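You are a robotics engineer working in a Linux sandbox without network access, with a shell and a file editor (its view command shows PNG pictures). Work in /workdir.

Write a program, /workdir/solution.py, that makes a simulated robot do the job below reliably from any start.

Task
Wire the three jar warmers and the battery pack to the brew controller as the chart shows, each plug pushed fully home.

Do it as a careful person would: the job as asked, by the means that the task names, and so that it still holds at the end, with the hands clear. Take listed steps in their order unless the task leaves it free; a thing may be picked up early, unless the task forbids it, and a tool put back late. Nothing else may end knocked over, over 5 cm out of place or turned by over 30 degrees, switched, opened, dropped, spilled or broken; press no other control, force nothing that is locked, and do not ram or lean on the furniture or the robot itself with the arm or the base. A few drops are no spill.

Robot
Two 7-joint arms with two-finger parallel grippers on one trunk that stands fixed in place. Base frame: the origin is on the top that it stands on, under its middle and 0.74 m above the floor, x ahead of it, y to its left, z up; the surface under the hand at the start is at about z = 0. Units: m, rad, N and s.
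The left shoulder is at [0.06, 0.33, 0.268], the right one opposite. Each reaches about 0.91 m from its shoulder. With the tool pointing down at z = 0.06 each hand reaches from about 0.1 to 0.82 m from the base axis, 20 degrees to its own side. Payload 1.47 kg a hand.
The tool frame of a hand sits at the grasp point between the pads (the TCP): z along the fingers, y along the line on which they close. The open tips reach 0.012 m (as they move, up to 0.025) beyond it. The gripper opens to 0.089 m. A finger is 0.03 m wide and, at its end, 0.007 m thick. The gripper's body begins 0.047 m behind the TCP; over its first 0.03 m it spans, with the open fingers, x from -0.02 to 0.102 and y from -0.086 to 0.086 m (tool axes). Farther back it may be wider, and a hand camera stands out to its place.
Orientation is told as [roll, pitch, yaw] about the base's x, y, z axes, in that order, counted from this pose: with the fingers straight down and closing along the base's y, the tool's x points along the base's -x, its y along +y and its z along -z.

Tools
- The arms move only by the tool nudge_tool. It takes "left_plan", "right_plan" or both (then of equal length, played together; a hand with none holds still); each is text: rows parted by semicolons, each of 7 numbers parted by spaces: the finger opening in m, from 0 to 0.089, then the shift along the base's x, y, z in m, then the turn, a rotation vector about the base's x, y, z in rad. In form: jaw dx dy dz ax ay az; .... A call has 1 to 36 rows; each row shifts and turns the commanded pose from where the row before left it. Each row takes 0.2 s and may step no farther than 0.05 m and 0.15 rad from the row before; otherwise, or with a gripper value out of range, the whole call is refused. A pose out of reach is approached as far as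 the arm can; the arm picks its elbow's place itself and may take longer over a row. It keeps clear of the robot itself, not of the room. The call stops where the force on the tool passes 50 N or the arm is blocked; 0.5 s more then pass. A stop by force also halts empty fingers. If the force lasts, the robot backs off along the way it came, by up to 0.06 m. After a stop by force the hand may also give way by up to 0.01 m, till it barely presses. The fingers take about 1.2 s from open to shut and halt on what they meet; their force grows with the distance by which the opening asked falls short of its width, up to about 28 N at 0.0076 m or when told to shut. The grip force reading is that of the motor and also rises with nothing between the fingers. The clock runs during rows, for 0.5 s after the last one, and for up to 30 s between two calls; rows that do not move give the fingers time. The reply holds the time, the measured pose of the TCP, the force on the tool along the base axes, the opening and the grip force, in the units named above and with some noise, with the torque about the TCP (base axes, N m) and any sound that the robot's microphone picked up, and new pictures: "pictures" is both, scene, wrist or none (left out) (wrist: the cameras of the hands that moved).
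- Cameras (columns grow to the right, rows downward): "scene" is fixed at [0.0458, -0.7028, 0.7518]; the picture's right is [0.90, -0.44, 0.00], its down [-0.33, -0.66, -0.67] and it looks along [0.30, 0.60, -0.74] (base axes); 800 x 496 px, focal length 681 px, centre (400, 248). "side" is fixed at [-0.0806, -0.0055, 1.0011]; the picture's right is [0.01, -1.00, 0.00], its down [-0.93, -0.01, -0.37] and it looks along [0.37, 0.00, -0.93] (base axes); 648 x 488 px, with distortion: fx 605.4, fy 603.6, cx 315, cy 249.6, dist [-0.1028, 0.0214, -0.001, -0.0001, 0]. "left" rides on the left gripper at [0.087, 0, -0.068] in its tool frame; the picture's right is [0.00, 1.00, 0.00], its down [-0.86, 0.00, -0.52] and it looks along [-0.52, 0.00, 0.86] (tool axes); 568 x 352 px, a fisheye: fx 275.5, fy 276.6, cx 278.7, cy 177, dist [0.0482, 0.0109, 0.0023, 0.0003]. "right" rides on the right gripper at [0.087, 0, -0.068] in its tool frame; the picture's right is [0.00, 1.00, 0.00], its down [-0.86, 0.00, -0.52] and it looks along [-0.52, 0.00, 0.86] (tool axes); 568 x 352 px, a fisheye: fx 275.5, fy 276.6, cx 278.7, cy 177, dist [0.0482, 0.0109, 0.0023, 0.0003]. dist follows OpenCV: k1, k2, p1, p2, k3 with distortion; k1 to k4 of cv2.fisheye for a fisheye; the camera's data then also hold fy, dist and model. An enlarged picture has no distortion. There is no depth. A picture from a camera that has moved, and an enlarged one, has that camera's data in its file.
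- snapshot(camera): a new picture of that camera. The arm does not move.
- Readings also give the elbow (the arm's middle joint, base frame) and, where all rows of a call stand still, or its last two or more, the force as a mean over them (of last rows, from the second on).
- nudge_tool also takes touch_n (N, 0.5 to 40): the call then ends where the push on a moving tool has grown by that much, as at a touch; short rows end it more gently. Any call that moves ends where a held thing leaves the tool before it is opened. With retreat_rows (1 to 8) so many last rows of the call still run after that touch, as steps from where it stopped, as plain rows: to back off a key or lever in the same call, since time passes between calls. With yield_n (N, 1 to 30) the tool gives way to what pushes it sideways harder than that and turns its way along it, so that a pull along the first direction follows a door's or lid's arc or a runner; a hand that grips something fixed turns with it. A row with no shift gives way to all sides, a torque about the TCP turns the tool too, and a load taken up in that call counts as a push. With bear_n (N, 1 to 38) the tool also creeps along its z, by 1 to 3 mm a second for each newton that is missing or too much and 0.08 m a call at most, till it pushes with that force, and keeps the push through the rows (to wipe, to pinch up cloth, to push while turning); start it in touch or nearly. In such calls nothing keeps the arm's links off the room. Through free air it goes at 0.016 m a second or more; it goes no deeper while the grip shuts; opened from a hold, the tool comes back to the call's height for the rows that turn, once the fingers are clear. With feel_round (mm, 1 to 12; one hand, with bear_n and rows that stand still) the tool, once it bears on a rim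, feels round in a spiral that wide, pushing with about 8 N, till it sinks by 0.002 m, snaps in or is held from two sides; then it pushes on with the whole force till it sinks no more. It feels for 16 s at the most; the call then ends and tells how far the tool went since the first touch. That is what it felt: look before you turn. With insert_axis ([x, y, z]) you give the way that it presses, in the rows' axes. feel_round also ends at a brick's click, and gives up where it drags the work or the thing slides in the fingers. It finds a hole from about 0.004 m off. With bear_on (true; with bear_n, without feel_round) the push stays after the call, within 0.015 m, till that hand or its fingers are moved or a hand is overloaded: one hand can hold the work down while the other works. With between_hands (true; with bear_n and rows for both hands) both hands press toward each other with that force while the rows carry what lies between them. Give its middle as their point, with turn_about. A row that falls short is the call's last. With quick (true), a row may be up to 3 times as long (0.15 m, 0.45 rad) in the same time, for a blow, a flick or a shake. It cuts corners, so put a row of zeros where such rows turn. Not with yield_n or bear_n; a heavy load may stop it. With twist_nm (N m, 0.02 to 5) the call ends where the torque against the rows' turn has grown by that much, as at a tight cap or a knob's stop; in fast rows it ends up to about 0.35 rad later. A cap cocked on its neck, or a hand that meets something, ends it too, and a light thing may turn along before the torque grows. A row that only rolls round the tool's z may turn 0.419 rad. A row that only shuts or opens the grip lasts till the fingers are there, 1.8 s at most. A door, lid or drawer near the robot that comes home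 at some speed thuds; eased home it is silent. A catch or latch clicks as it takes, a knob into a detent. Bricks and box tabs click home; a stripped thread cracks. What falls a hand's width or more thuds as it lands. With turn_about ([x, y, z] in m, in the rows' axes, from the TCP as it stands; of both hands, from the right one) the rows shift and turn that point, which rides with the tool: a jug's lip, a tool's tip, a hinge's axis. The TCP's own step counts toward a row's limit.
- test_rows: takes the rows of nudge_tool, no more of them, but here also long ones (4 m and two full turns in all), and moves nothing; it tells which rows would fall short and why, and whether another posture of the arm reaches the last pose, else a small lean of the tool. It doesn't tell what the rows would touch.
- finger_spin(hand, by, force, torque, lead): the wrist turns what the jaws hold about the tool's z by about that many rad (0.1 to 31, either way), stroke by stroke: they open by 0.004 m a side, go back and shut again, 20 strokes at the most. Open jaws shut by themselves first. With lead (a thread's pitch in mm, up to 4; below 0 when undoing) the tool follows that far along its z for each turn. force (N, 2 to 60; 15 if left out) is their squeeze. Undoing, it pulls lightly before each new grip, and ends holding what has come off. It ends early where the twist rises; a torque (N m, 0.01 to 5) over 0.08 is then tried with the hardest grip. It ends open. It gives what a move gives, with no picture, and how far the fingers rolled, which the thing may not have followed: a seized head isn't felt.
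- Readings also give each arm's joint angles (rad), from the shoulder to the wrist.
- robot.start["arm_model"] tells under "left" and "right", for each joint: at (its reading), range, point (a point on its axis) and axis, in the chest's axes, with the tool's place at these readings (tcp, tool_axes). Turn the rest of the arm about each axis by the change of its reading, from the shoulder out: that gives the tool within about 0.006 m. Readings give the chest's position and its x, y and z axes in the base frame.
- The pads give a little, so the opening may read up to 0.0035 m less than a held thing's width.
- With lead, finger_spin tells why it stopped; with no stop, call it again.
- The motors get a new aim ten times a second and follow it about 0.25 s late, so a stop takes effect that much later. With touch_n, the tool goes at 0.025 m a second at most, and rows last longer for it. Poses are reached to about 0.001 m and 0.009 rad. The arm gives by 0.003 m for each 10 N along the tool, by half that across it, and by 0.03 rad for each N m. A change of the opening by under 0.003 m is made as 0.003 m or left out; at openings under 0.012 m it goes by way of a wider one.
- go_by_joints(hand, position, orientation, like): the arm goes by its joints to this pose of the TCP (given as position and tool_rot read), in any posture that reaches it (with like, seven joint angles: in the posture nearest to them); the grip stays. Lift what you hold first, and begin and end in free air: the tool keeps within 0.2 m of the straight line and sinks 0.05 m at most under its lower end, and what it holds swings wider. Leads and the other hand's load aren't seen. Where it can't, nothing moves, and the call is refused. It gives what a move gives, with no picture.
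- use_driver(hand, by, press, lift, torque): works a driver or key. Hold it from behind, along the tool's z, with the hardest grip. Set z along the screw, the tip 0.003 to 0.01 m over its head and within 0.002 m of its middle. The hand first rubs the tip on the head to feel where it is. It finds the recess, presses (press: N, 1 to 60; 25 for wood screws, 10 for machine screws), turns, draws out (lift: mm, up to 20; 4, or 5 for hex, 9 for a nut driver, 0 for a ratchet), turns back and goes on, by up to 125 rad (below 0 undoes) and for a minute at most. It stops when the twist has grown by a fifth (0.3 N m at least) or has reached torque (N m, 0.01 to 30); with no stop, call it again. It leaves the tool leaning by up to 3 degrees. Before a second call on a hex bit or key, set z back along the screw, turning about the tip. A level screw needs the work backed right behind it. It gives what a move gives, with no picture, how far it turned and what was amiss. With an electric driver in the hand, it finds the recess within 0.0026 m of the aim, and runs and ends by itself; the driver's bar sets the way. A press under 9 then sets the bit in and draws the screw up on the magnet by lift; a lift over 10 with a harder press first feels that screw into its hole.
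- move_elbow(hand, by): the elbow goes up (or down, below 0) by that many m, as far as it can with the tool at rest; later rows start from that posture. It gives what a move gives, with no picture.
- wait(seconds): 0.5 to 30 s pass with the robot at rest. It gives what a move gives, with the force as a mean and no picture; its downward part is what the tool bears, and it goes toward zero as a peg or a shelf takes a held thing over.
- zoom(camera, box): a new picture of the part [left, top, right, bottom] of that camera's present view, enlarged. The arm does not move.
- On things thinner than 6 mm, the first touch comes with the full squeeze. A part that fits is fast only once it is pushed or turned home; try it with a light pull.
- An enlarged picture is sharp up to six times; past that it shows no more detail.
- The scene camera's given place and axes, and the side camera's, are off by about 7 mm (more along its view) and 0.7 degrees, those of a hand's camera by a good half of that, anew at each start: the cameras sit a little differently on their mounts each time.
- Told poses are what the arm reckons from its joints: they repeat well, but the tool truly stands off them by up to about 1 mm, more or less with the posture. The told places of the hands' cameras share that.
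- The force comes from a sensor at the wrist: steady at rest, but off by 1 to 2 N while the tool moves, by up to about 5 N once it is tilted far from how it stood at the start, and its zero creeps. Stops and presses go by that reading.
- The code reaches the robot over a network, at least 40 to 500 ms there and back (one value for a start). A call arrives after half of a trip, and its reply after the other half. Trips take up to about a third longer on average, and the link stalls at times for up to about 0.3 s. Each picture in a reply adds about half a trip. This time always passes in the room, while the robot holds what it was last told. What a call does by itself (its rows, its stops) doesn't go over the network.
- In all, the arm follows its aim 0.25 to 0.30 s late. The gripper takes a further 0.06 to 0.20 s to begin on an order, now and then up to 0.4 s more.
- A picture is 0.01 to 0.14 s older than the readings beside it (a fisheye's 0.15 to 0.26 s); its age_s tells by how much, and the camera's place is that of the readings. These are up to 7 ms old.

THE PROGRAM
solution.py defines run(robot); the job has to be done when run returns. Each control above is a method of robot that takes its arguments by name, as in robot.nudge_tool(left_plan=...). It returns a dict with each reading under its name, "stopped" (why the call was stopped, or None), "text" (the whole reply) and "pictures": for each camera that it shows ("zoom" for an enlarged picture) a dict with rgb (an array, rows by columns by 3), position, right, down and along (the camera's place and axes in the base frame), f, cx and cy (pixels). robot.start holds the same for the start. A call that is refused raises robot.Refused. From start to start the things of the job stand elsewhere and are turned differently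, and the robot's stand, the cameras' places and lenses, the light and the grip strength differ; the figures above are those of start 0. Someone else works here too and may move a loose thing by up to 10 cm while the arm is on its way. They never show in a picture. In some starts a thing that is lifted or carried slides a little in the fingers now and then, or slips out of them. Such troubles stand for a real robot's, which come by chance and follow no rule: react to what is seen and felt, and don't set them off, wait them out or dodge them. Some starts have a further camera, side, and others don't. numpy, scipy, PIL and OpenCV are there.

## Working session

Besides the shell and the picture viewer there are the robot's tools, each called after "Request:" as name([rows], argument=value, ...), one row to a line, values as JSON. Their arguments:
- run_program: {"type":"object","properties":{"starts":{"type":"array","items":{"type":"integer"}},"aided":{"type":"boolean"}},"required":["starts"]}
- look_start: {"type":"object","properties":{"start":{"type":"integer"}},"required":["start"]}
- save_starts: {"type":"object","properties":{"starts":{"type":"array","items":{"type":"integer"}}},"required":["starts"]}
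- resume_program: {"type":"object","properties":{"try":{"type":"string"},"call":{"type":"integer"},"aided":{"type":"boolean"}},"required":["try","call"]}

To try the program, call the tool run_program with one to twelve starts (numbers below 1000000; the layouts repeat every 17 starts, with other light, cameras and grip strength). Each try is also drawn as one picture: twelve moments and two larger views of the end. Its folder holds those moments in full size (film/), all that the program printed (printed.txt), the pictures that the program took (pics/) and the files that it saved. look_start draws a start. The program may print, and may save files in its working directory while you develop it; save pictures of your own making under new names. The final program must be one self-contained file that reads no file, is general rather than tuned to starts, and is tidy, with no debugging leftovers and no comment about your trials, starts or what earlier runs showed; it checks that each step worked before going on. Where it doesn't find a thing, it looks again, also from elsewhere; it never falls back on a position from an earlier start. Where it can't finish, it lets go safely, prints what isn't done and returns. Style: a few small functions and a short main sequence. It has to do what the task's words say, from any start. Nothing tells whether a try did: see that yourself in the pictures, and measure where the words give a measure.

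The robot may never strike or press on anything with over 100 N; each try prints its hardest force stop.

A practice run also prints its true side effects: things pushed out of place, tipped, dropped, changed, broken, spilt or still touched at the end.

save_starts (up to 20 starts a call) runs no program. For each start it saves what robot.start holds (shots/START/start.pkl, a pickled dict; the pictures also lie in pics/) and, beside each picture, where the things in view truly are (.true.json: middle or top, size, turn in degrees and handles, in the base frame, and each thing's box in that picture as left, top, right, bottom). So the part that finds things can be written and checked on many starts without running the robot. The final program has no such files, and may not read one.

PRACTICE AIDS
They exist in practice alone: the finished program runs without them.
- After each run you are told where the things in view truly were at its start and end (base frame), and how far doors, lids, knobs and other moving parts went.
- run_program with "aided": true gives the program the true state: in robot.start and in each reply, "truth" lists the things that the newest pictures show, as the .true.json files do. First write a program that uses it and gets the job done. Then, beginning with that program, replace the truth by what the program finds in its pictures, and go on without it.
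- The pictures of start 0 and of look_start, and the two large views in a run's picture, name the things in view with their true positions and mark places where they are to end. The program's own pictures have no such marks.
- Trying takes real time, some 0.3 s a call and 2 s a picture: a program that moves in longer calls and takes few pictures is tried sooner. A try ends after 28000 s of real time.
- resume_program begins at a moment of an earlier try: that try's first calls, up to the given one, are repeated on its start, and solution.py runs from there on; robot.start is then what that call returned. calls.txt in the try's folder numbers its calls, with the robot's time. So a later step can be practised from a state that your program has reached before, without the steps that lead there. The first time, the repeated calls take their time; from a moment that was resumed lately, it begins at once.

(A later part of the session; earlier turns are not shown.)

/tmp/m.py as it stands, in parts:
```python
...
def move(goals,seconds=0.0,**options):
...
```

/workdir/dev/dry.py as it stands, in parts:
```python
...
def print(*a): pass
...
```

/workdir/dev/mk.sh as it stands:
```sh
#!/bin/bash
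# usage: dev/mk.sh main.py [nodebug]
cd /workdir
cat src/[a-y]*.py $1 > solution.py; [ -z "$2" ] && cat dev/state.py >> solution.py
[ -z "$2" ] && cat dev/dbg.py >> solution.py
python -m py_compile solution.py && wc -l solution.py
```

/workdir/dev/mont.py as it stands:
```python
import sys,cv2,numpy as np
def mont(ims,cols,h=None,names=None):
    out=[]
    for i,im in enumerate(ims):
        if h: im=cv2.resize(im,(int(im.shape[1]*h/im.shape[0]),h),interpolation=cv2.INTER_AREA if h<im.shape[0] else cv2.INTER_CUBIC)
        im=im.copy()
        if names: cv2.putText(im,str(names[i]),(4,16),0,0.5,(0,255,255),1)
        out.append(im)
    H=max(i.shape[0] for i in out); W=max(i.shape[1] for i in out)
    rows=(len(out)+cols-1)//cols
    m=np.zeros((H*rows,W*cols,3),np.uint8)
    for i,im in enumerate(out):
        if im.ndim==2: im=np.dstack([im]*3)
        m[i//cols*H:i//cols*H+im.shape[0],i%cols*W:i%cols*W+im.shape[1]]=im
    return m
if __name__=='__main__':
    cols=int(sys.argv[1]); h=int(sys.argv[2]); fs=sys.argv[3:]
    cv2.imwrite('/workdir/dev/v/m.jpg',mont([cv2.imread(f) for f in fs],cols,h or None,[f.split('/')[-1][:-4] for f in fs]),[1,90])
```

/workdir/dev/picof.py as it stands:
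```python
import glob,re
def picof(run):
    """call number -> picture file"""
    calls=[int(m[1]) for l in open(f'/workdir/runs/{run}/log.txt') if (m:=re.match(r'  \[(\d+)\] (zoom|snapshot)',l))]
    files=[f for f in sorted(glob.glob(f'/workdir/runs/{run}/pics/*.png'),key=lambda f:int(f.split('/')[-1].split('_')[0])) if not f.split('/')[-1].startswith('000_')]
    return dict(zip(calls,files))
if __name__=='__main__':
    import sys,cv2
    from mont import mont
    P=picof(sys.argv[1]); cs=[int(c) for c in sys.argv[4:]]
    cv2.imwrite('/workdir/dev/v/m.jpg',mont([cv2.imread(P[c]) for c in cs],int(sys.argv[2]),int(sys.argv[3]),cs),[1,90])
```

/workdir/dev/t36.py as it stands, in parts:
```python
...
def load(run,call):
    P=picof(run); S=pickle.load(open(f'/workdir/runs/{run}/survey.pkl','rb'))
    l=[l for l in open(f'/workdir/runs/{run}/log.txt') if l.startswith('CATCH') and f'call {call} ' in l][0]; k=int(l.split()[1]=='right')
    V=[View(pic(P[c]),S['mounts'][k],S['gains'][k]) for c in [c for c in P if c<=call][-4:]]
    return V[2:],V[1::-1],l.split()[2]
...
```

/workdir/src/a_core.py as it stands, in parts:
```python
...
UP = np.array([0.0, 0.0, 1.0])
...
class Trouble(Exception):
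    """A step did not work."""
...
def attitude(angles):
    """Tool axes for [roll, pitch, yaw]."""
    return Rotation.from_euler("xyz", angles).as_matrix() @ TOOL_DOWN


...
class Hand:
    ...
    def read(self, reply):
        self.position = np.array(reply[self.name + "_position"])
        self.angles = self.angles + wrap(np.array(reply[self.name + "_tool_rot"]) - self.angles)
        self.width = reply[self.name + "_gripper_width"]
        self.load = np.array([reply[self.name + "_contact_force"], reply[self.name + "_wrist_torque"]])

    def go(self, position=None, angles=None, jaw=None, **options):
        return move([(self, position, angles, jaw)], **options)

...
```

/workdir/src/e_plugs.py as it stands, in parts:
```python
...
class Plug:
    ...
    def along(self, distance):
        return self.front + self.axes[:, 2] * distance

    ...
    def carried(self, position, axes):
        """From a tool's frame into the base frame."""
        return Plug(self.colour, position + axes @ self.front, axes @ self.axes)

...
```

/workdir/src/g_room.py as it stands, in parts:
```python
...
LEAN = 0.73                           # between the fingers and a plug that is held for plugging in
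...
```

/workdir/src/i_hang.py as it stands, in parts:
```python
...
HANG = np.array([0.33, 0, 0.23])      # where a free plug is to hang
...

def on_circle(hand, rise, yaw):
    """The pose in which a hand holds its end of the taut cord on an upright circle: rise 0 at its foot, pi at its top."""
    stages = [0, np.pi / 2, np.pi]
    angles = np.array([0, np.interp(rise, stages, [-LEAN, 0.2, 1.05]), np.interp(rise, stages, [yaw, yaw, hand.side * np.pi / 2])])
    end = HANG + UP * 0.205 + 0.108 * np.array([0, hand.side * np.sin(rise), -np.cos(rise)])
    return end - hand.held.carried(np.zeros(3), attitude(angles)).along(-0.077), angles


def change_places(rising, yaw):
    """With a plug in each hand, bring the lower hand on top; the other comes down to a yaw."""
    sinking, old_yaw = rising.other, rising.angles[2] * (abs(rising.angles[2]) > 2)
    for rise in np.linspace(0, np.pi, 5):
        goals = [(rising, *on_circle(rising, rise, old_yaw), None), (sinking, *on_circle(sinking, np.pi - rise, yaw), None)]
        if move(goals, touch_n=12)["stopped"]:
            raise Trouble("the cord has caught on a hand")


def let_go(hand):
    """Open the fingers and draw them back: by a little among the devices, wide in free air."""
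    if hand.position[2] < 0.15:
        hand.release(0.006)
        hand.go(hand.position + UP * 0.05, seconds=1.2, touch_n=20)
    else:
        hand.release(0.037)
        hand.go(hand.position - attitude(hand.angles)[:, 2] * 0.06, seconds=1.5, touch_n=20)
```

```bash
cd /workdir; ls runs/036_start144 runs/036_start144/film | head -40; grep -al 'lead has moved' runs/*/log.txt | tr '\n' ' '; echo; ls runs | grep -v _start | head; cat runs/036_start144/printed.txt | head; python - <<'E'
import json,glob
f=glob.glob('/workdir/start0/pics/*.json'); print(f)
import os
for p in glob.glob('/workdir/shots/0/pics/*scene*true.json'):
    d=json.load(open(p)); 
    for t in (d if isinstance(d,list) else d.get('things',d)): print(str(t)[:200])
E
```

```text
runs/036_start144:
calls.txt
film
film.png
log.txt
pics
printed.txt
solution.py
survey.pkl

runs/036_start144/film:
00_0s.png
01_54s.png
02_114s.png
03_175s.png
04_279s.png
05_438s.png
06_673s.png
07_881s.png
08_1097s.png
09_1282s.png
10_1583s.png
11_1934s.png
runs/032_start119/log.txt runs/032_start120/log.txt runs/037_start160/log.txt 
['/workdir/start0/pics/000_left.json', '/workdir/start0/pics/000_scene.json', '/workdir/start0/pics/000_side.json', '/workdir/start0/pics/000_right.json']
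{'name': 'red lead', 'centre': [0.148, 0.146, 0.003], 'corners': [[0.134, 0.21, 0.002], [0.129, 0.069, 0.007], [0.169, 0.07, 0.007], [0.161, 0.208, 0.002]], 'top_z': 0.007, 'box': [196, 162, 246, 219]
{'name': 'red plug', 'centre': [0.13, 0.048, 0.007], 'size': [0.013, 0.013, 0.046], 'yaw': -178.0, 'tilt': 90, 'foot_top_z': [0.0, 0.013], 'box': [219, 218, 233, 240]}
{'name': 'red plug', 'centre': [0.17, 0.049, 0.007], 'size': [0.013, 0.013, 0.046], 'yaw': -178.0, 'tilt': 90, 'foot_top_z': [0.0, 0.013], 'box': [244, 209, 258, 230]}
{'name': 'red lead', 'centre': [0.401, -0.366, 0.003], 'corners': [[0.381, -0.29, 0.007], [0.386, -0.428, 0.002], [0.416, -0.428, 0.002], [0.421, -0.29, 0.007]], 'top_z': 0.007, 'box': [486, 320, 572,
{'name': 'red plug', 'centre': [0.381, -0.269, 0.007], 'size': [0.013, 0.013, 0.046], 'yaw': -180.0, 'tilt': 90, 'foot_top_z': [0.0, 0.013], 'box': [469, 306, 490, 332]}
{'name': 'red plug', 'centre': [0.421, -0.269, 0.007], 'size': [0.013, 0.013, 0.046], 'yaw': -180.0, 'tilt': 90, 'foot_top_z': [0.0, 0.013], 'box': [494, 295, 515, 321]}
{'name': 'red lead', 'centre': [0.386, 0.287, 0.003], 'corners': [[0.371, 0.351, 0.002], [0.368, 0.21, 0.007], [0.408, 0.212, 0.007], [0.398, 0.35, 0.002]], 'top_z': 0.007, 'box': [299, 80, 349, 124]}
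{'name': 'red plug', 'centre': [0.369, 0.189, 0.007], 'size': [0.013, 0.013, 0.046], 'yaw': -178.0, 'tilt': 90, 'foot_top_z': [0.0, 0.013], 'box': [327, 123, 341, 140]}
{'name': 'red plug', 'centre': [0.409, 0.191, 0.007], 'size': [0.013, 0.013, 0.046], 'yaw': -178.0, 'tilt': 90, 'foot_top_z': [0.0, 0.013], 'box': [348, 116, 362, 132]}
{'name': 'blue lead', 'centre': [0.473, -0.366, 0.003], 'corners': [[0.453, -0.29, 0.007], [0.458, -0.428, 0.002], [0.491, -0.43, 0.002], [0.493, -0.29, 0.007]], 'top_z': 0.007, 'box': [532, 300, 622,
{'name': 'blue plug', 'centre': [0.453, -0.266, 0.007], 'size': [0.013, 0.013, 0.051], 'yaw': -180.0, 'tilt': 90, 'foot_top_z': [0.0, 0.013], 'box': [512, 285, 535, 313]}
{'name': 'blue plug', 'centre': [0.493, -0.266, 0.007], 'size': [0.013, 0.013, 0.051], 'yaw': -180.0, 'tilt': 90, 'foot_top_z': [0.0, 0.013], 'box': [536, 275, 559, 302]}
{'name': 'blue lead', 'centre': [0.287, 0.239, 0.003], 'corners': [[0.263, 0.164, 0.007], [0.303, 0.162, 0.007], [0.302, 0.298, 0.002], [0.275, 0.301, 0.002]], 'top_z': 0.007, 'box': [262, 110, 305, 1
{'name': 'blue plug', 'centre': [0.262, 0.141, 0.007], 'size': [0.013, 0.013, 0.051], 'yaw': 177.0, 'tilt': 90, 'foot_top_z': [0.0, 0.013], 'box': [280, 156, 292, 176]}
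{'name': 'blue plug', 'centre': [0.302, 0.139, 0.007], 'size': [0.013, 0.013, 0.051], 'yaw': 177.0, 'tilt': 90, 'foot_top_z': [0.0, 0.013], 'box': [303, 150, 315, 169]}
{'name': 'blue lead', 'centre': [0.457, 0.285, 0.003], 'corners': [[0.441, 0.346, 0.002], [0.439, 0.209, 0.007], [0.479, 0.209, 0.007], [0.469, 0.345, 0.002]], 'top_z': 0.007, 'box': [335, 72, 383, 11
```

```bash
cd /workdir; grep -a -n 'lead has moved\|PICK\|WIRE' runs/032_start119/log.txt runs/032_start120/log.txt | cut -c1-220; head -5 runs/036_start144/calls.txt | cut -c1-200
```

```text
runs/032_start119/log.txt:34:PICK right red [ 0.3808 -0.2755  0.0306] [-0.0004  0.4491 -1.5793] 0.325 0.034 False [-0.2241 -0.6378 -0.0063]
runs/032_start119/log.txt:41:WIRE red lead 1 [('right', 0, 0), ('left', 0, 0)] picker right call 39
runs/032_start119/log.txt:163:PICK left blue [0.3018 0.1467 0.0295] [-0.0004  0.2597  1.5207] 0.272 0.042 False [-0.4409  2.3433 -0.0105]
runs/032_start119/log.txt:170:WIRE blue lead 1 [('left', 0, 0), ('right', 0, 0)] picker left call 138
runs/032_start119/log.txt:302:PICK left red [0.3688 0.1961 0.0305] [0.0001 0.4493 1.6158] 0.305 0.052 False [-1.6028  0.9587  0.001 ]
runs/032_start119/log.txt:309:WIRE red lead 3 [('left', 0, 0), ('right', 0, 0)] picker left call 243
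runs/032_start119/log.txt:436:PICK left blue [0.4387 0.1945 0.0305] [-0.0001  0.4494  1.5865] 0.378 0.033 False [-1.8694  1.6674  0.0152]
runs/032_start119/log.txt:443:WIRE blue lead 3 [('left', 0, 0), ('right', -10, 0)] picker left call 345
runs/032_start119/log.txt:578:PICK right blue [ 0.4532 -0.2759  0.0306] [-0.0006  0.4491 -1.5722] 0.397 0.014 False [ 0.5123 -0.5035 -0.0032]
runs/032_start119/log.txt:585:WIRE blue lead 2 [('right', 5, 0), ('left', 0, 0)] picker right call 451
runs/032_start119/log.txt:724:PICK left red [0.1698 0.052  0.0272] [0.0044 0.0501 1.601 ] 0.288 0.031 False [-0.0236  0.1251  0.0217]
runs/032_start119/log.txt:731:WIRE red lead 2 [('left', 0, 0), ('right', 0, 0)] picker left call 559
runs/032_start119/log.txt:858:TROUBLE2 the lead has moved 655
runs/032_start119/log.txt:881:PICK right white [ 0.3453 -0.3171  0.0295] [ 0.0004  0.2598 -1.725 ] 0.28 0.057 False [-1.2885 -1.2237 -0.0429]
runs/032_start119/log.txt:888:WIRE power lead [('left', 0, 0), ('right', -180, 0)] picker right call 683
runs/032_start120/log.txt:34:PICK right red [ 0.4667 -0.3001  0.0306] [ 0.      0.449  -1.8156] 0.388 0.047 False [-0.2487 -1.0953  0.0061]
runs/032_start120/log.txt:41:WIRE red lead 1 [('right', -5, 0), ('left', 0, 0)] picker right call 39
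runs/032_start120/log.txt:169:PICK left blue [0.3001 0.1689 0.0295] [0.0005 0.2598 1.6016] 0.257 0.048 False [ 0.7035  0.0114 -0.02  ]
runs/032_start120/log.txt:176:WIRE blue lead 1 [('left', 0, 0), ('right', 0, 0)] picker left call 141
runs/032_start120/log.txt:304:PICK left red [0.2177 0.1144 0.0285] [-0.0002 -0.1499  1.1657] 0.288 0.049 False [-0.5464  0.7792  0.0003]
runs/032_start120/log.txt:311:WIRE red lead 3 [('left', 0, 0), ('right', 0, 0)] picker left call 243
runs/032_start120/log.txt:450:PICK left blue [0.489  0.2358 0.0305] [0.0006 0.4494 1.6424] 0.422 0.061 False [ 0.0202 -0.5185  0.0061]
runs/032_start120/log.txt:457:WIRE blue lead 3 [('left', 0, 0), ('right', -5, 0)] picker left call 351
runs/032_start120/log.txt:600:PICK right blue [ 0.5106 -0.3059  0.0305] [-0.0004  0.4494 -1.5792] 0.458 0.028 False [-0.7181 -0.87    0.0028]
runs/032_start120/log.txt:607:WIRE blue lead 2 [('right', 0, 0), ('left', 0, 0)] picker right call 461
runs/032_start120/log.txt:748:PICK left red [0.4175 0.1757 0.0305] [0.0003 0.4495 1.5703] 0.361 0.041 False [-0.8026  0.4033  0.0098]
runs/032_start120/log.txt:755:WIRE red lead 2 [('left', 5, 0), ('right', 0, 0)] picker left call 570
runs/032_start120/log.txt:1714:TROUBLE2 the lead has moved 1186
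runs/032_start120/log.txt:1737:TROUBLE2 the lead has moved 1208
runs/032_start120/log.txt:1760:PICK right white [ 0.3967 -0.2907  0.0305] [-0.0001  0.4497 -1.6236] 0.338 0.062 False [-1.0633 -1.0202 -0.0362]
runs/032_start120/log.txt:1790:TROUBLE2 the lead has moved 1258
runs/032_start120/log.txt:1813:PICK right white [ 0.3657 -0.2899  0.0305] [-0.0004  0.4495 -1.2372] 0.347 0.079 False [ 0.4965 -2.2475 -0.0425]
runs/032_start120/log.txt:1820:WIRE power lead [('left', 0, 0), ('right', -180, 0)] picker right call 1286
runs/032_start120/log.txt:1996:TROUBLE2 the lead has moved 1423
runs/032_start120/log.txt:2019:TROUBLE2 the lead has moved 1445
runs/032_start120/log.txt:2042:TROUBLE2 the lead has moved 1467
runs/032_start120/log.txt:2065:TROUBLE2 the lead has moved 1489
runs/032_start120/log.txt:2088:TROUBLE2 the lead has moved 1511
runs/032_start120/log.txt:2111:TROUBLE2 the lead has moved 1533
runs/032_start120/log.txt:2134:TROUBLE2 the lead has moved 1555
runs/032_start120/log.txt:2157:TROUBLE2 the lead has moved 1577
1 1.7 s nudge_tool
2 3.6 s go_by_joints
3 5.5 s go_by_joints
4 11.1 s nudge_tool
5 11.2 s zoom
```

```bash
cd /workdir; cat > dev/t47.py <<'E'
import sys,glob,cv2,numpy as np
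# first vs last film frame: did any device move? montage of absolute differences
rows=[]
for r in sorted(glob.glob('/workdir/runs/03[2567]_start*')):
    fs=sorted(glob.glob(r+'/film/*.png'))
    a,b=cv2.imread(fs[0]),cv2.imread(fs[-1])
    rows.append((r,a.shape,b.shape))
print(rows[:3],len(rows))
E
python dev/t47.py; cat dev/t28.py
```

```text
[('/workdir/runs/032_start116', (400, 640, 3), (400, 640, 3)), ('/workdir/runs/032_start117', (400, 640, 3), (400, 640, 3)), ('/workdir/runs/032_start118', (400, 640, 3), (400, 640, 3))] 48
import sys,re,json,pickle
from off import *
from picof import picof
ims=[]
for run in sys.argv[1:]:
    P=picof(run); S=pickle.load(open(f'/workdir/runs/{run}/survey.pkl','rb'))
    W=[(int(m[4]),m[1][0]+m[2]+m[3].upper()) for l in open(f'/workdir/runs/{run}/log.txt') if (m:=re.match(r"WIRE (\w+) lead (\d?).*?\('(\w).* call (\d+)",l))]
    c=[c for c in P if '_zoom' in P[c]][-2]
    d=json.load(open(P[c][:-4]+'.json')); d['rgb']=cv2.imread(P[c])[...,::-1]
    v=View(d,S['mounts'][0],S['gains'][0]); o=S['devices'][0][0]
    p=Patch(o+[0.12,-0.02,0.0],0,0.34,0.48,0.001); im=np.uint8(np.clip(v.sample(p.points)*1.2,0,255))[...,::-1].copy()
    cv2.putText(im,f'{run[-3:]} '+' '.join(w[1] for w in W),(4,14),0,0.5,(0,255,255),1); ims.append(im)
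cv2.imwrite('/workdir/dev/v/m.jpg',np.vstack([np.hstack(ims[i:i+3]) for i in range(0,len(ims),3)]))
```

```bash
cd /workdir; grep -ac 'caught on a hand' runs/03[256]_*/log.txt | grep -v ':0'; cat > dev/t48.py <<'E'
import re,glob,numpy as np
mx=[]
for f in glob.glob('/workdir/runs/036_*/log.txt'):
    prev={}
    for l in open(f,errors='ignore'):
        m=re.findall(r" ([LR]) p\[.*?\] r\[.*?\] f\[(.*?)\]",l)
        cur={h:np.array(eval(v)) for h,v in m}
        if len(cur)==2 and "'touch_n': 12" in l:
            mx.append([max(np.linalg.norm(cur[h]-prev[h]) for h in cur),max(np.linalg.norm(cur[h]) for h in cur)])
        prev.update(cur)
mx=np.array(mx); print(len(mx),np.percentile(mx,[50,90,99,100],axis=0))
E
python dev/t48.py
```

```text
runs/032_start120/log.txt:1
550 [[0.70710678 1.3266285 ]
 [1.45636498 2.30085149]
 [2.43037863 4.36765689]
 [2.90860791 4.72440472]]
```

```bash
cd /workdir; python - <<'E'
p='src/i_hang.py'; s=open(p).read()
a=s.index('def on_circle'); b=s.index('def let_go')
s=s[:a]+'''def on_circle(hand, rise, yaw):
    """The pose in which a hand holds its end of the taut cord on an upright circle: rise 0 at its foot, pi at its top."""
    pitch = np.interp(rise / np.pi, [0.25, 0.5, 1], [-LEAN, 0.2, 1.05])
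    angles = np.array([0, pitch, np.interp(rise / np.pi, [0.5, 1], [yaw, hand.side * np.pi / 2])])
    end = HANG + UP * 0.205 + 0.108 * np.array([0, hand.side * np.sin(rise), -np.cos(rise)])
    return end - hand.held.carried(np.zeros(3), attitude(angles)).along(-0.077), angles


def change_places(rising, yaw):
    """With a plug in each hand, bring the lower hand on top; the other comes down to a yaw.

    If the cord catches on the way, the hands go back and the lower one lets go."""
    sinking, old_yaw = rising.other, rising.angles[2] * (abs(rising.angles[2]) > 2)
    stages = [[(rising, *on_circle(rising, rise, old_yaw), None), (sinking, *on_circle(sinking, np.pi - rise, yaw), None)]
              for rise in np.linspace(0, np.pi, 5)]
    for k, goals in enumerate(stages):
        if move(goals, touch_n=8)["stopped"]:
            for earlier in reversed(stages[:k]):
                move(earlier, touch_n=8)
            let_go(rising)
            raise Trouble("the cord has caught on a hand")


'''+s[b:]
open(p,'w').write(s)
E
dev/mk.sh src/z_main.py; cd dev; cat off.py | head -20; (time python dry.py o0) 2>&1 | tail -30
```

```text
1489 solution.py
import sys,glob,json,os,time,pickle
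sys.path.insert(0,'/workdir/dev')
from mont import mont
for f in sorted(glob.glob("/workdir/src/[a-y]*.py")): exec(compile(open(f).read(),f,'exec'))
np.set_printoptions(precision=4,suppress=True,linewidth=200)
def pic(f):
    f=f.replace('.png','').replace('.json','')
    d=json.load(open(f+'.json')); d={k:(np.array(v) if isinstance(v,list) else v) for k,v in d.items()}
    d['rgb']=cv2.imread(f+'.png')[:,:,::-1].copy(); return d
def zooms(run): return [pic(f) for f in sorted(glob.glob(f'/workdir/runs/{run}*/pics/*_zoom.png'))]
def show(ims,cols,h=None,names=None,rgb=True):
    ims=[(np.clip(i,0,255).astype(np.uint8) if i.dtype!=bool else i.astype(np.uint8)*255) for i in ims]
    ims=[(np.dstack([i]*3) if i.ndim==2 else i[:,:,::-1]).copy() for i in ims]
    cv2.imwrite('/workdir/dev/v/m.jpg',mont(ims,cols,h,names),[1,90])
def draw(view,plug,im=None,col=(255,255,0),k=1):
    im=np.clip(view.rgb,0,255).astype(np.uint8) if im is None else im
    at,rim=plug.outline(view)
    for p in at[rim]: cv2.circle(im,tuple(np.round((p+0.5)*k-0.5).astype(int).tolist()),1,col,-1)
    a,b=[tuple(np.round((view.pixels(plug.along(d))+0.5)*k-0.5).astype(int).tolist()) for d in (0,PIN[plug.colour])]
    cv2.line(im,a,b,(0,255,0),1); return im
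LAYOUT 0.184 -0.029
  leaning -1  M-blue1 [('left', 0, 0), ('right', 10, 0)] picker left call 0 3
  leaning -1  R-red3 [('left', 0, 0), ('right', -30, 0)] picker left call 0 148
     carry:56 gap (0.142, 'upper', 'wrist') cord 0.241 room 0.012 sv 0.022  T -22
     carry:56 gap (0.14, 'upper', 'wrist') cord 0.226 room 0.005 sv 0.036  T -22
     withdraw:70 gap (0.149, 'upper', 'wrist') cord 0.000 room 0.021 sv 0.025  T -8
  leaning 1  R-blue3 [('left', 0, 0), ('right', -10, 0)] picker left call 0 290
     change_places:113 gap (0.152, 'finger', 'wrist') cord 0.296 room 0.110 sv 0.110  T 0

real	0m6.594s
user	0m6.289s
sys	0m0.188s
```

```bash
cd /workdir/dev; python dry.py vo1 | grep 'change_places' | cut -c1-110 | head -24; echo; python dry.py vw1 | grep 'change_places' | cut -c1-110; cp ../src/i_hang.py /tmp/i_new.py; cp ../old/src_ctx13b/i_hang.py ../src/i_hang.py; echo OLD; python dry.py vo1 | grep 'change_places' | cut -c1-110 | head -24;  echo; python dry.py vw1 | grep 'change_places' | cut -c1-110; cp /tmp/i_new.py ../src/i_hang.py
```

```text
     change_places:113 gap (0.134, 'finger', 'wrist') cord 0.286 room 0.110 sv 0.110  T 0
     change_places:113 gap (0.101, 'finger', 'wrist') cord 0.281 room 0.110 sv 0.101  T 107
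     change_places:113 gap (0.068, 'camera', 'wrist') cord 0.247 room 0.133 sv 0.101  T 256
     change_places:113 gap (0.079, 'wrist', 'camera') cord 0.241 room 0.096 sv 0.110  T 388
     change_places:113 gap (0.106, 'camera', 'finger') cord 0.275 room 0.080 sv 0.111  T 532
     change_places:113 gap (0.144, 'finger', 'wrist') cord 0.292 room 0.110 sv 0.110  T 0
     change_places:113 gap (0.116, 'finger', 'wrist') cord 0.288 room 0.110 sv 0.092  T 84
     change_places:113 gap (0.08, 'camera', 'wrist') cord 0.257 room 0.133 sv 0.092  T 243
     change_places:113 gap (0.084, 'wrist', 'camera') cord 0.241 room 0.083 sv 0.110  T 384
     change_places:113 gap (0.1, 'camera', 'finger') cord 0.269 room 0.065 sv 0.111  T 523
     change_places:113 gap (0.152, 'finger', 'wrist') cord 0.296 room 0.110 sv 0.110  T 0
     change_places:113 gap (0.137, 'finger', 'wrist') cord 0.292 room 0.110 sv 0.079  T 67
     change_places:113 gap (0.093, 'camera', 'wrist') cord 0.266 room 0.133 sv 0.079  T 228
     change_places:113 gap (0.083, 'finger', 'finger') cord 0.240 room 0.079 sv 0.110  T 379
     change_places:113 gap (0.088, 'camera', 'finger') cord 0.261 room 0.054 sv 0.111  T 517

     change_places:113 gap (0.13, 'wrist', 'finger') cord 0.291 room 0.110 sv 0.063  T -86
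     change_places:113 gap (0.101, 'wrist', 'finger') cord 0.281 room 0.110 sv 0.098  T -194
     change_places:113 gap (0.068, 'wrist', 'camera') cord 0.247 room 0.133 sv 0.098  T -342
     change_places:113 gap (0.079, 'camera', 'wrist') cord 0.241 room 0.095 sv 0.110  T -474
     change_places:113 gap (0.106, 'finger', 'camera') cord 0.275 room 0.079 sv 0.110  T -618
     change_places:113 gap (0.108, 'finger', 'wrist') cord 0.287 room 0.110 sv 0.074  T 86
     change_places:113 gap (0.091, 'finger', 'hand') cord 0.271 room 0.110 sv 0.108  T 232
     change_places:113 gap (0.07, 'camera', 'wrist') cord 0.246 room 0.133 sv 0.108  T 356
     change_places:113 gap (0.07, 'wrist', 'camera') cord 0.242 room 0.124 sv 0.109  T 480
     change_places:113 gap (0.091, 'hand', 'finger') cord 0.276 room 0.110 sv 0.110  T 626
OLD
     change_places:110 gap (0.134, 'finger', 'wrist') cord 0.286 room 0.110 sv 0.110  T 0
     change_places:110 gap (0.043, 'finger', 'wrist') cord 0.280 room 0.114 sv 0.101  T 121
     change_places:110 gap (0.055, 'camera', 'wrist') cord 0.246 room 0.169 sv 0.101  T 256
     change_places:110 gap (0.053, 'wrist', 'camera') cord 0.241 room 0.155 sv 0.111  T 383
     change_places:110 gap (0.064, 'hand', 'finger') cord 0.275 room 0.080 sv 0.111  T 532
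     change_places:110 gap (0.144, 'finger', 'wrist') cord 0.292 room 0.110 sv 0.110  T 0
     change_places:110 gap (0.057, 'finger', 'wrist') cord 0.288 room 0.114 sv 0.092  T 102
     change_places:110 gap (0.067, 'camera', 'wrist') cord 0.256 room 0.169 sv 0.092  T 243
     change_places:110 gap (0.054, 'wrist', 'camera') cord 0.241 room 0.153 sv 0.111  T 379
     change_places:110 gap (0.065, 'hand', 'finger') cord 0.269 room 0.065 sv 0.111  T 523
     change_places:110 gap (0.152, 'finger', 'wrist') cord 0.296 room 0.110 sv 0.110  T 0
     change_places:110 gap (0.082, 'finger', 'wrist') cord 0.291 room 0.114 sv 0.079  T 86
     change_places:110 gap (0.085, 'camera', 'wrist') cord 0.265 room 0.169 sv 0.079  T 228
     change_places:110 gap (0.054, 'wrist', 'camera') cord 0.240 room 0.159 sv 0.111  T 373
     change_places:110 gap (0.052, 'camera', 'finger') cord 0.261 room 0.054 sv 0.111  T 517

     change_places:110 gap (0.13, 'wrist', 'finger') cord 0.291 room 0.110 sv 0.063  T -86
     change_places:110 gap (0.043, 'wrist', 'finger') cord 0.280 room 0.114 sv 0.098  T -207
     change_places:110 gap (0.055, 'wrist', 'camera') cord 0.246 room 0.169 sv 0.098  T -342
     change_places:110 gap (0.053, 'camera', 'wrist') cord 0.241 room 0.155 sv 0.110  T -469
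     change_places:110 gap (0.064, 'finger', 'hand') cord 0.275 room 0.079 sv 0.111  T -618
     change_places:110 gap (0.106, 'finger', 'wrist') cord 0.287 room 0.110 sv 0.074  T 86
     change_places:110 gap (0.046, 'finger', 'wrist') cord 0.271 room 0.114 sv 0.108  T 237
     change_places:110 gap (0.049, 'camera', 'wrist') cord 0.246 room 0.169 sv 0.108  T 356
     change_places:110 gap (0.049, 'wrist', 'camera') cord 0.242 room 0.169 sv 0.109  T 475
     change_places:110 gap (0.046, 'wrist', 'finger') cord 0.276 room 0.110 sv 0.110  T 626
```

```bash
cd /workdir; cat src/b_calib.py src/c_devices.py src/d_chart.py
```

```text
# ---------------------------------------------------------------- maps and calibration

class Patch:
    """A level rectangle of the room as a picture: up is the direction `facing`, as a reader sees it."""

    def __init__(self, middle, facing, depth, width, step):
        self.step, self.shape = step, (int(depth / step), int(width / step))
        self.right, self.down = heading(facing - np.pi / 2) * step, -heading(facing) * step
        self.corner = middle - (self.right * (self.shape[1] - 1) + self.down * (self.shape[0] - 1)) / 2
        self.points = self.place(np.dstack(np.meshgrid(np.arange(self.shape[1]), np.arange(self.shape[0]))))

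    def place(self, pixels):
        pixels = np.asarray(pixels, float)
        return self.corner + pixels[..., :1] * self.right + pixels[..., 1:] * self.down


def unhidden(view, points):
    """Which points are inside the picture and clear of the open fingers."""
    at = view.pixels(points)
    inside = ((at > 2) & (at < np.array(view.rgb.shape[1::-1]) - 3)).all(-1)
    across, down = np.moveaxis((at - view.centre) / view.focal, -1, 0)
    return inside & ((down < 0.15) | (np.abs(across) < 0.3))


def grey(rgb):
    return rgb.astype(np.float32).mean(-1)


def blur(image, sigma):
    return cv2.GaussianBlur(image.astype(np.float32), (0, 0), sigma)


def coloured(rgb, colour):
    """How much each pixel is of a lead's colour or of the table's: above 0 where it is."""
    red, green, blue = np.moveaxis(blur(rgb, 0.7) + 8, -1, 0)
    cool, ruddy = (blue - red) / (blue + red), (red - green) / (red + green)
    tests = dict(red=(ruddy - (green - blue) / (green + blue) - 0.125,), blue=(cool - 0.08,),
                 white=(cool + 0.135, 0.12 - cool, 0.3 * np.log(blue / 115)), pale=(red - 103,),
                 wood=(-0.15 - cool, 0.25 - ruddy, 0.3 * np.log(red / 50)))
    return np.min(tests[colour], 0)


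def balance(views):
    """The gain that gives the table top its usual colour in a camera's views."""
    points = Patch(np.array([0.2, 0, 0]), 0, 0.4, 0.9, 0.01).points
    return np.array(PAINT["wood"]) / np.median(np.vstack([view.sample(points)[unhidden(view, points)] for view in views]), 0)


def meet(origins, rays, weights=None):
    """The point nearest to rays (..., view, 3) and each ray's miss, as an angle."""
    across = np.eye(3) - rays[..., :, None] * rays[..., None, :]
    if weights is not None:
        across = across * weights[..., None, None]
    point = np.linalg.solve(across.sum(-3) + 1e-9 * np.eye(3), (across @ origins[..., None]).sum(-3))[..., 0]
    return point, (across @ unit(point[..., None, :] - origins)[..., None])[..., 0]


def peak(scores):
    """The highest score and its place (column, row), to a fraction of a pixel."""
    row, column = np.array(np.unravel_index(scores[1:-1, 1:-1].argmax(), np.array(scores.shape) - 2)) + 1
    lines = scores[row, column - 1:column + 2], scores[row - 1:row + 2, column]
    shift = [np.clip((a - c) / min(2 * (a - 2 * b + c), -1e-9), -0.5, 0.5) for a, b, c in lines]
    return scores[row, column], np.array([column, row]) + shift


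def track_corners(views, half=9, reach=18):
    """Pixels (corner, view, 2) of corners followed through the views, NaN where not found."""
    patch = Patch(np.array([0.29, -0.04, 0.025]), 0, 0.42, 0.8, 0.0008)
    maps = [blur(np.sqrt(grey(view.sample(patch.points))), 0.8) for view in views]
    tracks, wide = [], half + reach
    for source, origin in zip(maps, views):
        mask = cv2.erode(unhidden(origin, patch.points).astype(np.uint8), np.ones((2 * wide + 1,) * 2), borderValue=0)
        for x, y in cv2.goodFeaturesToTrack(source, 70, 0.03, 12, mask=mask, blockSize=9)[:, 0].astype(int):
            mark = source[y - half:y + half + 1, x - half:x + half + 1]
            found = np.full((len(views), 2), np.nan)
            for k, view in enumerate(views):
                area = maps[k][y - wide:y + wide + 1, x - wide:x + wide + 1]
                score, at = peak(cv2.matchTemplate(area, mark, cv2.TM_CCOEFF_NORMED))
                point = patch.place(at + [x - reach, y - reach])
                if score > 0.88 and unhidden(view, point):
                    found[k] = view.pixels(point)
            if np.isfinite(found[:, 0]).sum() >= 3:
                tracks.append(found)
    return np.array(tracks)


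def fit_mounts(views, owners):
    """How each hand's camera sits off its told place, from things seen in many views."""
    tracks = track_corners(views)
    seen = np.isfinite(tracks[..., 0]).astype(float)
    local = np.stack([view.rays(np.nan_to_num(tracks[:, k])) @ view.axes for k, view in enumerate(views)], 1)
    axes, origins = np.array([view.axes for view in views]), np.array([view.origin for view in views])

    def misses(mounts):
        each = mounts.reshape(-1, 6)[owners]
        rays = np.einsum("vij,nvj->nvi", axes @ turn(each[:, :3]), local)
        return meet(origins + np.einsum("vij,vj->vi", axes, each[:, 3:]), rays, seen)[1]

    mounts = np.zeros(12)
    for tolerance in (0.006, 0.003, 0.002):
        mounts = least_squares(lambda m: np.append(misses(m)[seen > 0], m * 0.05), mounts,
                               loss="cauchy", f_scale=tolerance / 3, x_scale=0.005).x
        for _ in range(3):
            miss = np.linalg.norm(misses(mounts), axis=2)
            seen[(miss > tolerance) & (miss == miss.max(1, keepdims=True))] = 0
        seen[seen.sum(1) < 3] = 0
    if min(seen[:, owners == k].sum() for k in (0, 1)) < 100:
        raise Trouble("too few marks were seen to calibrate the hand cameras")
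    return mounts.reshape(-1, 6)


# ---------------------------------------------------------------- devices

PAINT = dict(wood=(150, 120, 86), case=(55, 62, 58), red=(190, 75, 65), blue=(85, 115, 190),
             white=(190, 190, 180), text=(125, 130, 125))
RINGS = dict(red=(7.3, 7.3), blue=(5.3, 5.3), white=(14.0, 6.5))


@dataclass
class Face:
    """A device's top in mm, x to the right and y to the back: boxes (paint, x, y, width, depth), sockets."""
    height: float
    boxes: tuple
    sockets: dict


CONTROLLER = Face(0.032, (("case", 21, 21.6, 246, 58), ("red", -51, 0, 94, 12), ("blue", 51, 0, 94, 12),
                          ("white", 123, 0, 37.5, 12)),
                  {("red", 1): (-83, 35.2), ("red", 2): (-51, 35.2), ("red", 3): (-19, 35.2),
                   ("blue", 1): (19, 35.2), ("blue", 2): (51, 35.2), ("blue", 3): (83, 35.2),
                   ("white", 0): (123, 35.2)})
WARMER = Face(0.028, (("case", 0, 7.5, 88, 54), ("red", -22, 0, 38, 9.5), ("blue", 22, 0, 38, 9.5),
                      ("text", 0, -12.7, 56, 11.5)), {("red", 0): (-22, 16.7), ("blue", 0): (22, 16.7)})
BATTERY = Face(0.034, (("case", 30, 16.5, 106, 52), ("white", 0, 0, 41, 13), ("text", 50, 27, 58, 6)),
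               {("white", 0): (0, 23.8)})


@dataclass
class Device:
    face: Face
    origin: np.ndarray
    facing: float
    sockets: dict = None

    def spot(self, right, back):
        return self.origin + (heading(self.facing - np.pi / 2) * right + heading(self.facing) * back) / 1000

    def outside(self, points, box):
        """How far points lie outside one of the face's boxes, in mm."""
        offset = (points - self.spot(*box[1:3])) * 1000
        return np.maximum(abs(offset @ heading(self.facing - np.pi / 2)) - box[3] / 2,
                          abs(offset @ heading(self.facing)) - box[4] / 2)


def composite(views, points):
    """One map from many views: at each point a colour of middling brightness, so that glare drops out."""
    maps = np.array([view.sample(points) for view in views], np.float32)
    bright = np.where([unhidden(view, points) for view in views], maps.sum(-1), np.inf)
    rank = (np.isfinite(bright).sum(0) * 0.4).astype(int)
    choice = np.take_along_axis(np.argsort(bright, 0), rank[None], 0)
    return np.take_along_axis(maps, choice[..., None], 0)[0]


def tints(rgb):
    """Colour apart from brightness, which counts for little."""
    red, green, blue = np.moveaxis(rgb.astype(np.float32) + 10, -1, 0)
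    total = red + green + blue
    return np.dstack([(red - blue) / total, (red - green) / total, 0.07 * np.log(total)])


def likeness(image, face, facing, step):
    """For each pixel of a map, how well the face fits with the middle of its case there."""
    device, case = Device(face, np.zeros(3), facing), face.boxes[0]
    points = Patch(device.spot(*case[1:3]), 0, case[4] / 1000 + 0.02, case[3] / 1000 + 0.016, step).points
    model = np.full(points.shape, PAINT["wood"], np.float32)
    for box in face.boxes:
        model[device.outside(points, box) < 0] = PAINT[box[0]]
    rows, columns = np.array(model.shape[:2]) // 2
    padded = cv2.copyMakeBorder(image, rows, rows, columns, columns, cv2.BORDER_REPLICATE)
    return cv2.matchTemplate(tints(padded), tints(model), cv2.TM_CCOEFF_NORMED)[:image.shape[0], :image.shape[1]]


def locate_socket(views, guess, facing, colour):
    """The middle of a socket: its light ring is sought in each view and the lines of sight meet."""
    half = np.array(RINGS[colour]) / 2
    model = Patch(np.zeros(3), 0, (half[1] + 2.5) / 500, (half[0] + 2.5) / 500, 0.00025)
    across, back = abs(model.points[..., 1]) * 1000, abs(model.points[..., 0]) * 1000
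    off = np.maximum(across - half[0], back - half[1]) if colour == "white" else np.hypot(across, back) - half[0]
    ring = (np.exp(-(off / 0.7) ** 2) - 0.25 * (off < 0)).astype(np.float32)
    patch = Patch(guess, facing, model.shape[0] * model.step + 0.017, model.shape[1] * model.step + 0.017, model.step)
    sights = []
    for view in views:
        score, at = peak(cv2.matchTemplate(grey(view.sample(patch.points)), ring, cv2.TM_CCOEFF_NORMED))
        if score > 0.55 and unhidden(view, guess):
            sights.append((view.origin, unit(patch.place(at + (np.array(ring.shape[::-1]) - 1) / 2) - view.origin)))
    while len(sights) >= 3:
        point, miss = meet(*map(np.array, zip(*sights)))
        miss = np.linalg.norm(miss, axis=1)
        if miss.max() < 0.003 and abs(point[2] - guess[2]) < 0.006:
            return point
        del sights[miss.argmax()]
    raise Trouble(f"a {colour} socket was not seen clearly")


def find_devices(views):
    """The controller, the battery pack and the three warmers, with their sockets."""
    patch = Patch(np.array([0.33, -0.05, 0.031]), 0, 0.42, 0.86, 0.0015)
    image, free = composite(views, patch.points), np.ones(patch.shape, bool)
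    facings, devices = np.radians(np.arange(-12, 13, 1.5)), []
    for face, count in ((CONTROLLER, 1), (BATTERY, 1), (WARMER, 3)):
        scores = np.array([likeness(image, face, facing, patch.step) for facing in facings])
        for _ in range(count):
            k, row, column = np.unravel_index((scores * free).argmax(), scores.shape)
            device = Device(face, np.append(patch.points[row, column, :2], face.height), facings[k])
            device.origin = device.spot(*-np.array(face.boxes[0][1:3]))
            free &= device.outside(patch.points, face.boxes[0]) > 35
            device.sockets = {key: locate_socket(views, device.spot(*at), device.facing, key[0])
                              for key, at in face.sockets.items()}
            device.origin += np.mean([device.sockets[key] - device.spot(*at) for key, at in face.sockets.items()], 0)
            devices.append(device)
    return devices


# ---------------------------------------------------------------- chart

def words(ink, gap):
    """The words of a line of print (ink from 0 to 1), left to right, each cut to its outline."""
    columns = np.flatnonzero(ink.max(0) > 0.5)
    found = []
    for run in np.split(columns, np.flatnonzero(np.diff(columns) > gap) + 1) if len(columns) else ():
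        word = ink[:, run[0]:run[-1] + 1]
        rows = np.flatnonzero(word.max(1) > 0.5)
        found.append(word[rows[0]:rows[-1] + 1])
    return found


def resemblance(word, views, device, right, back, height):
    """How well a word matches what is printed, height mm tall, at a spot on a device."""
    rows = 24
    columns = rows * word.shape[1] / word.shape[0]
    step = height / 1000 / rows
    points = Patch(device.spot(right, back), device.facing, (rows + 16) * step, (1.15 * columns + 24) * step, step).points
    models = [blur(np.pad(cv2.resize(word, (int(columns * stretch), rows)), ((0, 0), (4, 4))), 0.8)
              for stretch in np.arange(0.85, 1.16, 0.03)]
    maps = [blur(grey(view.sample(points)), 0.8) for view in views]
    return max(cv2.matchTemplate(image, model, cv2.TM_CCOEFF_NORMED).max() for image in maps for model in models)


def chart_rows(rgb, colour):
    """For each lead of a colour drawn on the chart: the name to its left and the number to its right."""
    _, labels, stats, _ = cv2.connectedComponentsWithStats((coloured(rgb, colour) > 0).astype(np.uint8))
    rows = []
    for k in np.flatnonzero(stats[1:, cv2.CC_STAT_WIDTH] > 50) + 1:
        y, x = np.nonzero(labels == k)
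        slope, length = np.polyfit(x, y, 1)[0], np.ptp(x)
        level = y - slope * (x - x.mean())
        if not (4 < length / np.ptp(level) < 11 and np.mean(abs(x - x.mean()) > 0.31 * length) > 0.5):
            continue
        along, down = np.meshgrid(np.arange(-2.4, 1.8, 0.004) * length, np.arange(-0.08, 0.08, 0.004) * length)
        line = cv2.remap(grey(rgb), np.float32(x.mean() + along), np.float32(level.mean() + slope * along + down), 2)
        ink = np.clip(1.4 * (1 - line / np.percentile(line, 80)), 0, 1)
        left, right = words(ink[:, along[0] < -0.55 * length], 9), words(ink[:, along[0] > 0.55 * length], 9)
        if min(len(left), len(right)) >= 2:
            rows.append((left[-2], right[1]))
    return rows


def pair_off(words_read, views, spots):
    """For each word the index of the spot where it is printed, if all fit clearly."""
    table = np.array([[resemblance(word, views, *spot) for spot in spots] for word in words_read])
    if len(table) != len(spots) or len(set(table.argmax(1))) < len(spots) or table.max(1).min() < 0.75:
        raise Trouble("the chart could not be read")
    return table.argmax(1)


def read_chart(view, views, controller, warmers):
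    """The wires that the chart asks for: (colour, warmer, number of the controller's socket)."""
    names = [(warmer, 0, -12.5, 11.5) for warmer in warmers]
    wires = []
    for colour in ("red", "blue"):
        digits = [(controller, CONTROLLER.sockets[colour, n][0], 14.5, 13) for n in (1, 2, 3)]
        rows = chart_rows(np.ascontiguousarray(view.rgb[::-1, ::-1]), colour)
        wires += [(colour, warmers[k], n + 1) for k, n in zip(pair_off([row[0] for row in rows], views, names),
                                                             pair_off([row[1] for row in rows], views, digits))]
    return wires
```

```bash
cd /workdir/dev; python - <<'E'
from off import *
import glob
fs=sorted(glob.glob('/workdir/runs/036_start144/pics/*_zoom.png'))
im=cv2.imread(fs[12])[::-1,::-1]; print(im.shape); cv2.imwrite('/workdir/dev/v/m.jpg',im)
E
grep -a WIRE /workdir/runs/036_start150/log.txt | cut -c1-90; for r in /workdir/runs/036_*; do echo $(basename $r) $(grep -a WIRE $r/log.txt | awk '{print substr($2,1,1) $4}' | cut -c1-2 | tr '\n' ' '); done
```

```text
(568, 568, 3)
WIRE power lead [('left', 270, 1), ('right', -180, 0)] picker right call 38
WIRE red lead 1 [('left', 0, 0), ('right', 10, 0)] picker left call 170
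WIRE blue lead 1 [('left', 0, 0), ('right', -20, 0)] picker left call 285
WIRE red lead 3 [('left', -15, 0), ('right', -10, 0)] picker right call 402
WIRE blue lead 3 [('left', -20, 0), ('right', -45, 0)] picker left call 542
WIRE blue lead 2 [('right', 5, 0), ('left', -10, 0)] picker right call 664
WIRE red lead 2 [('right', 0, 0), ('left', 0, 0)] picker left call 781
036_start144 r1 b1 r3 b3 b2 r2 p[
036_start145 b1 r3 b3 b2 r2 r1 p[
036_start146 r1 b1 r3 b3 b2 r2 p[
036_start147 r1 b1 r3 b3 b2 r2 p[
036_start150 p[ r1 b1 r3 b3 b2 r2
036_start152 b1 r1 r3 b3 b2 r2 p[
036_start153 r1 b1 r3 b3 b2 r2 p[
036_start156 b1 b2 r2 r1 r3 b3 p[
036_start157 r1 b1 r3 b3 b2 r2 p[
036_start158 r1 b1 r3 b3 b2 r2 p[
036_start159 r1 b1 r3 b3 b2 r2 p[
036_start160 b1 r3 b3 b2 r2 r1 p[
```

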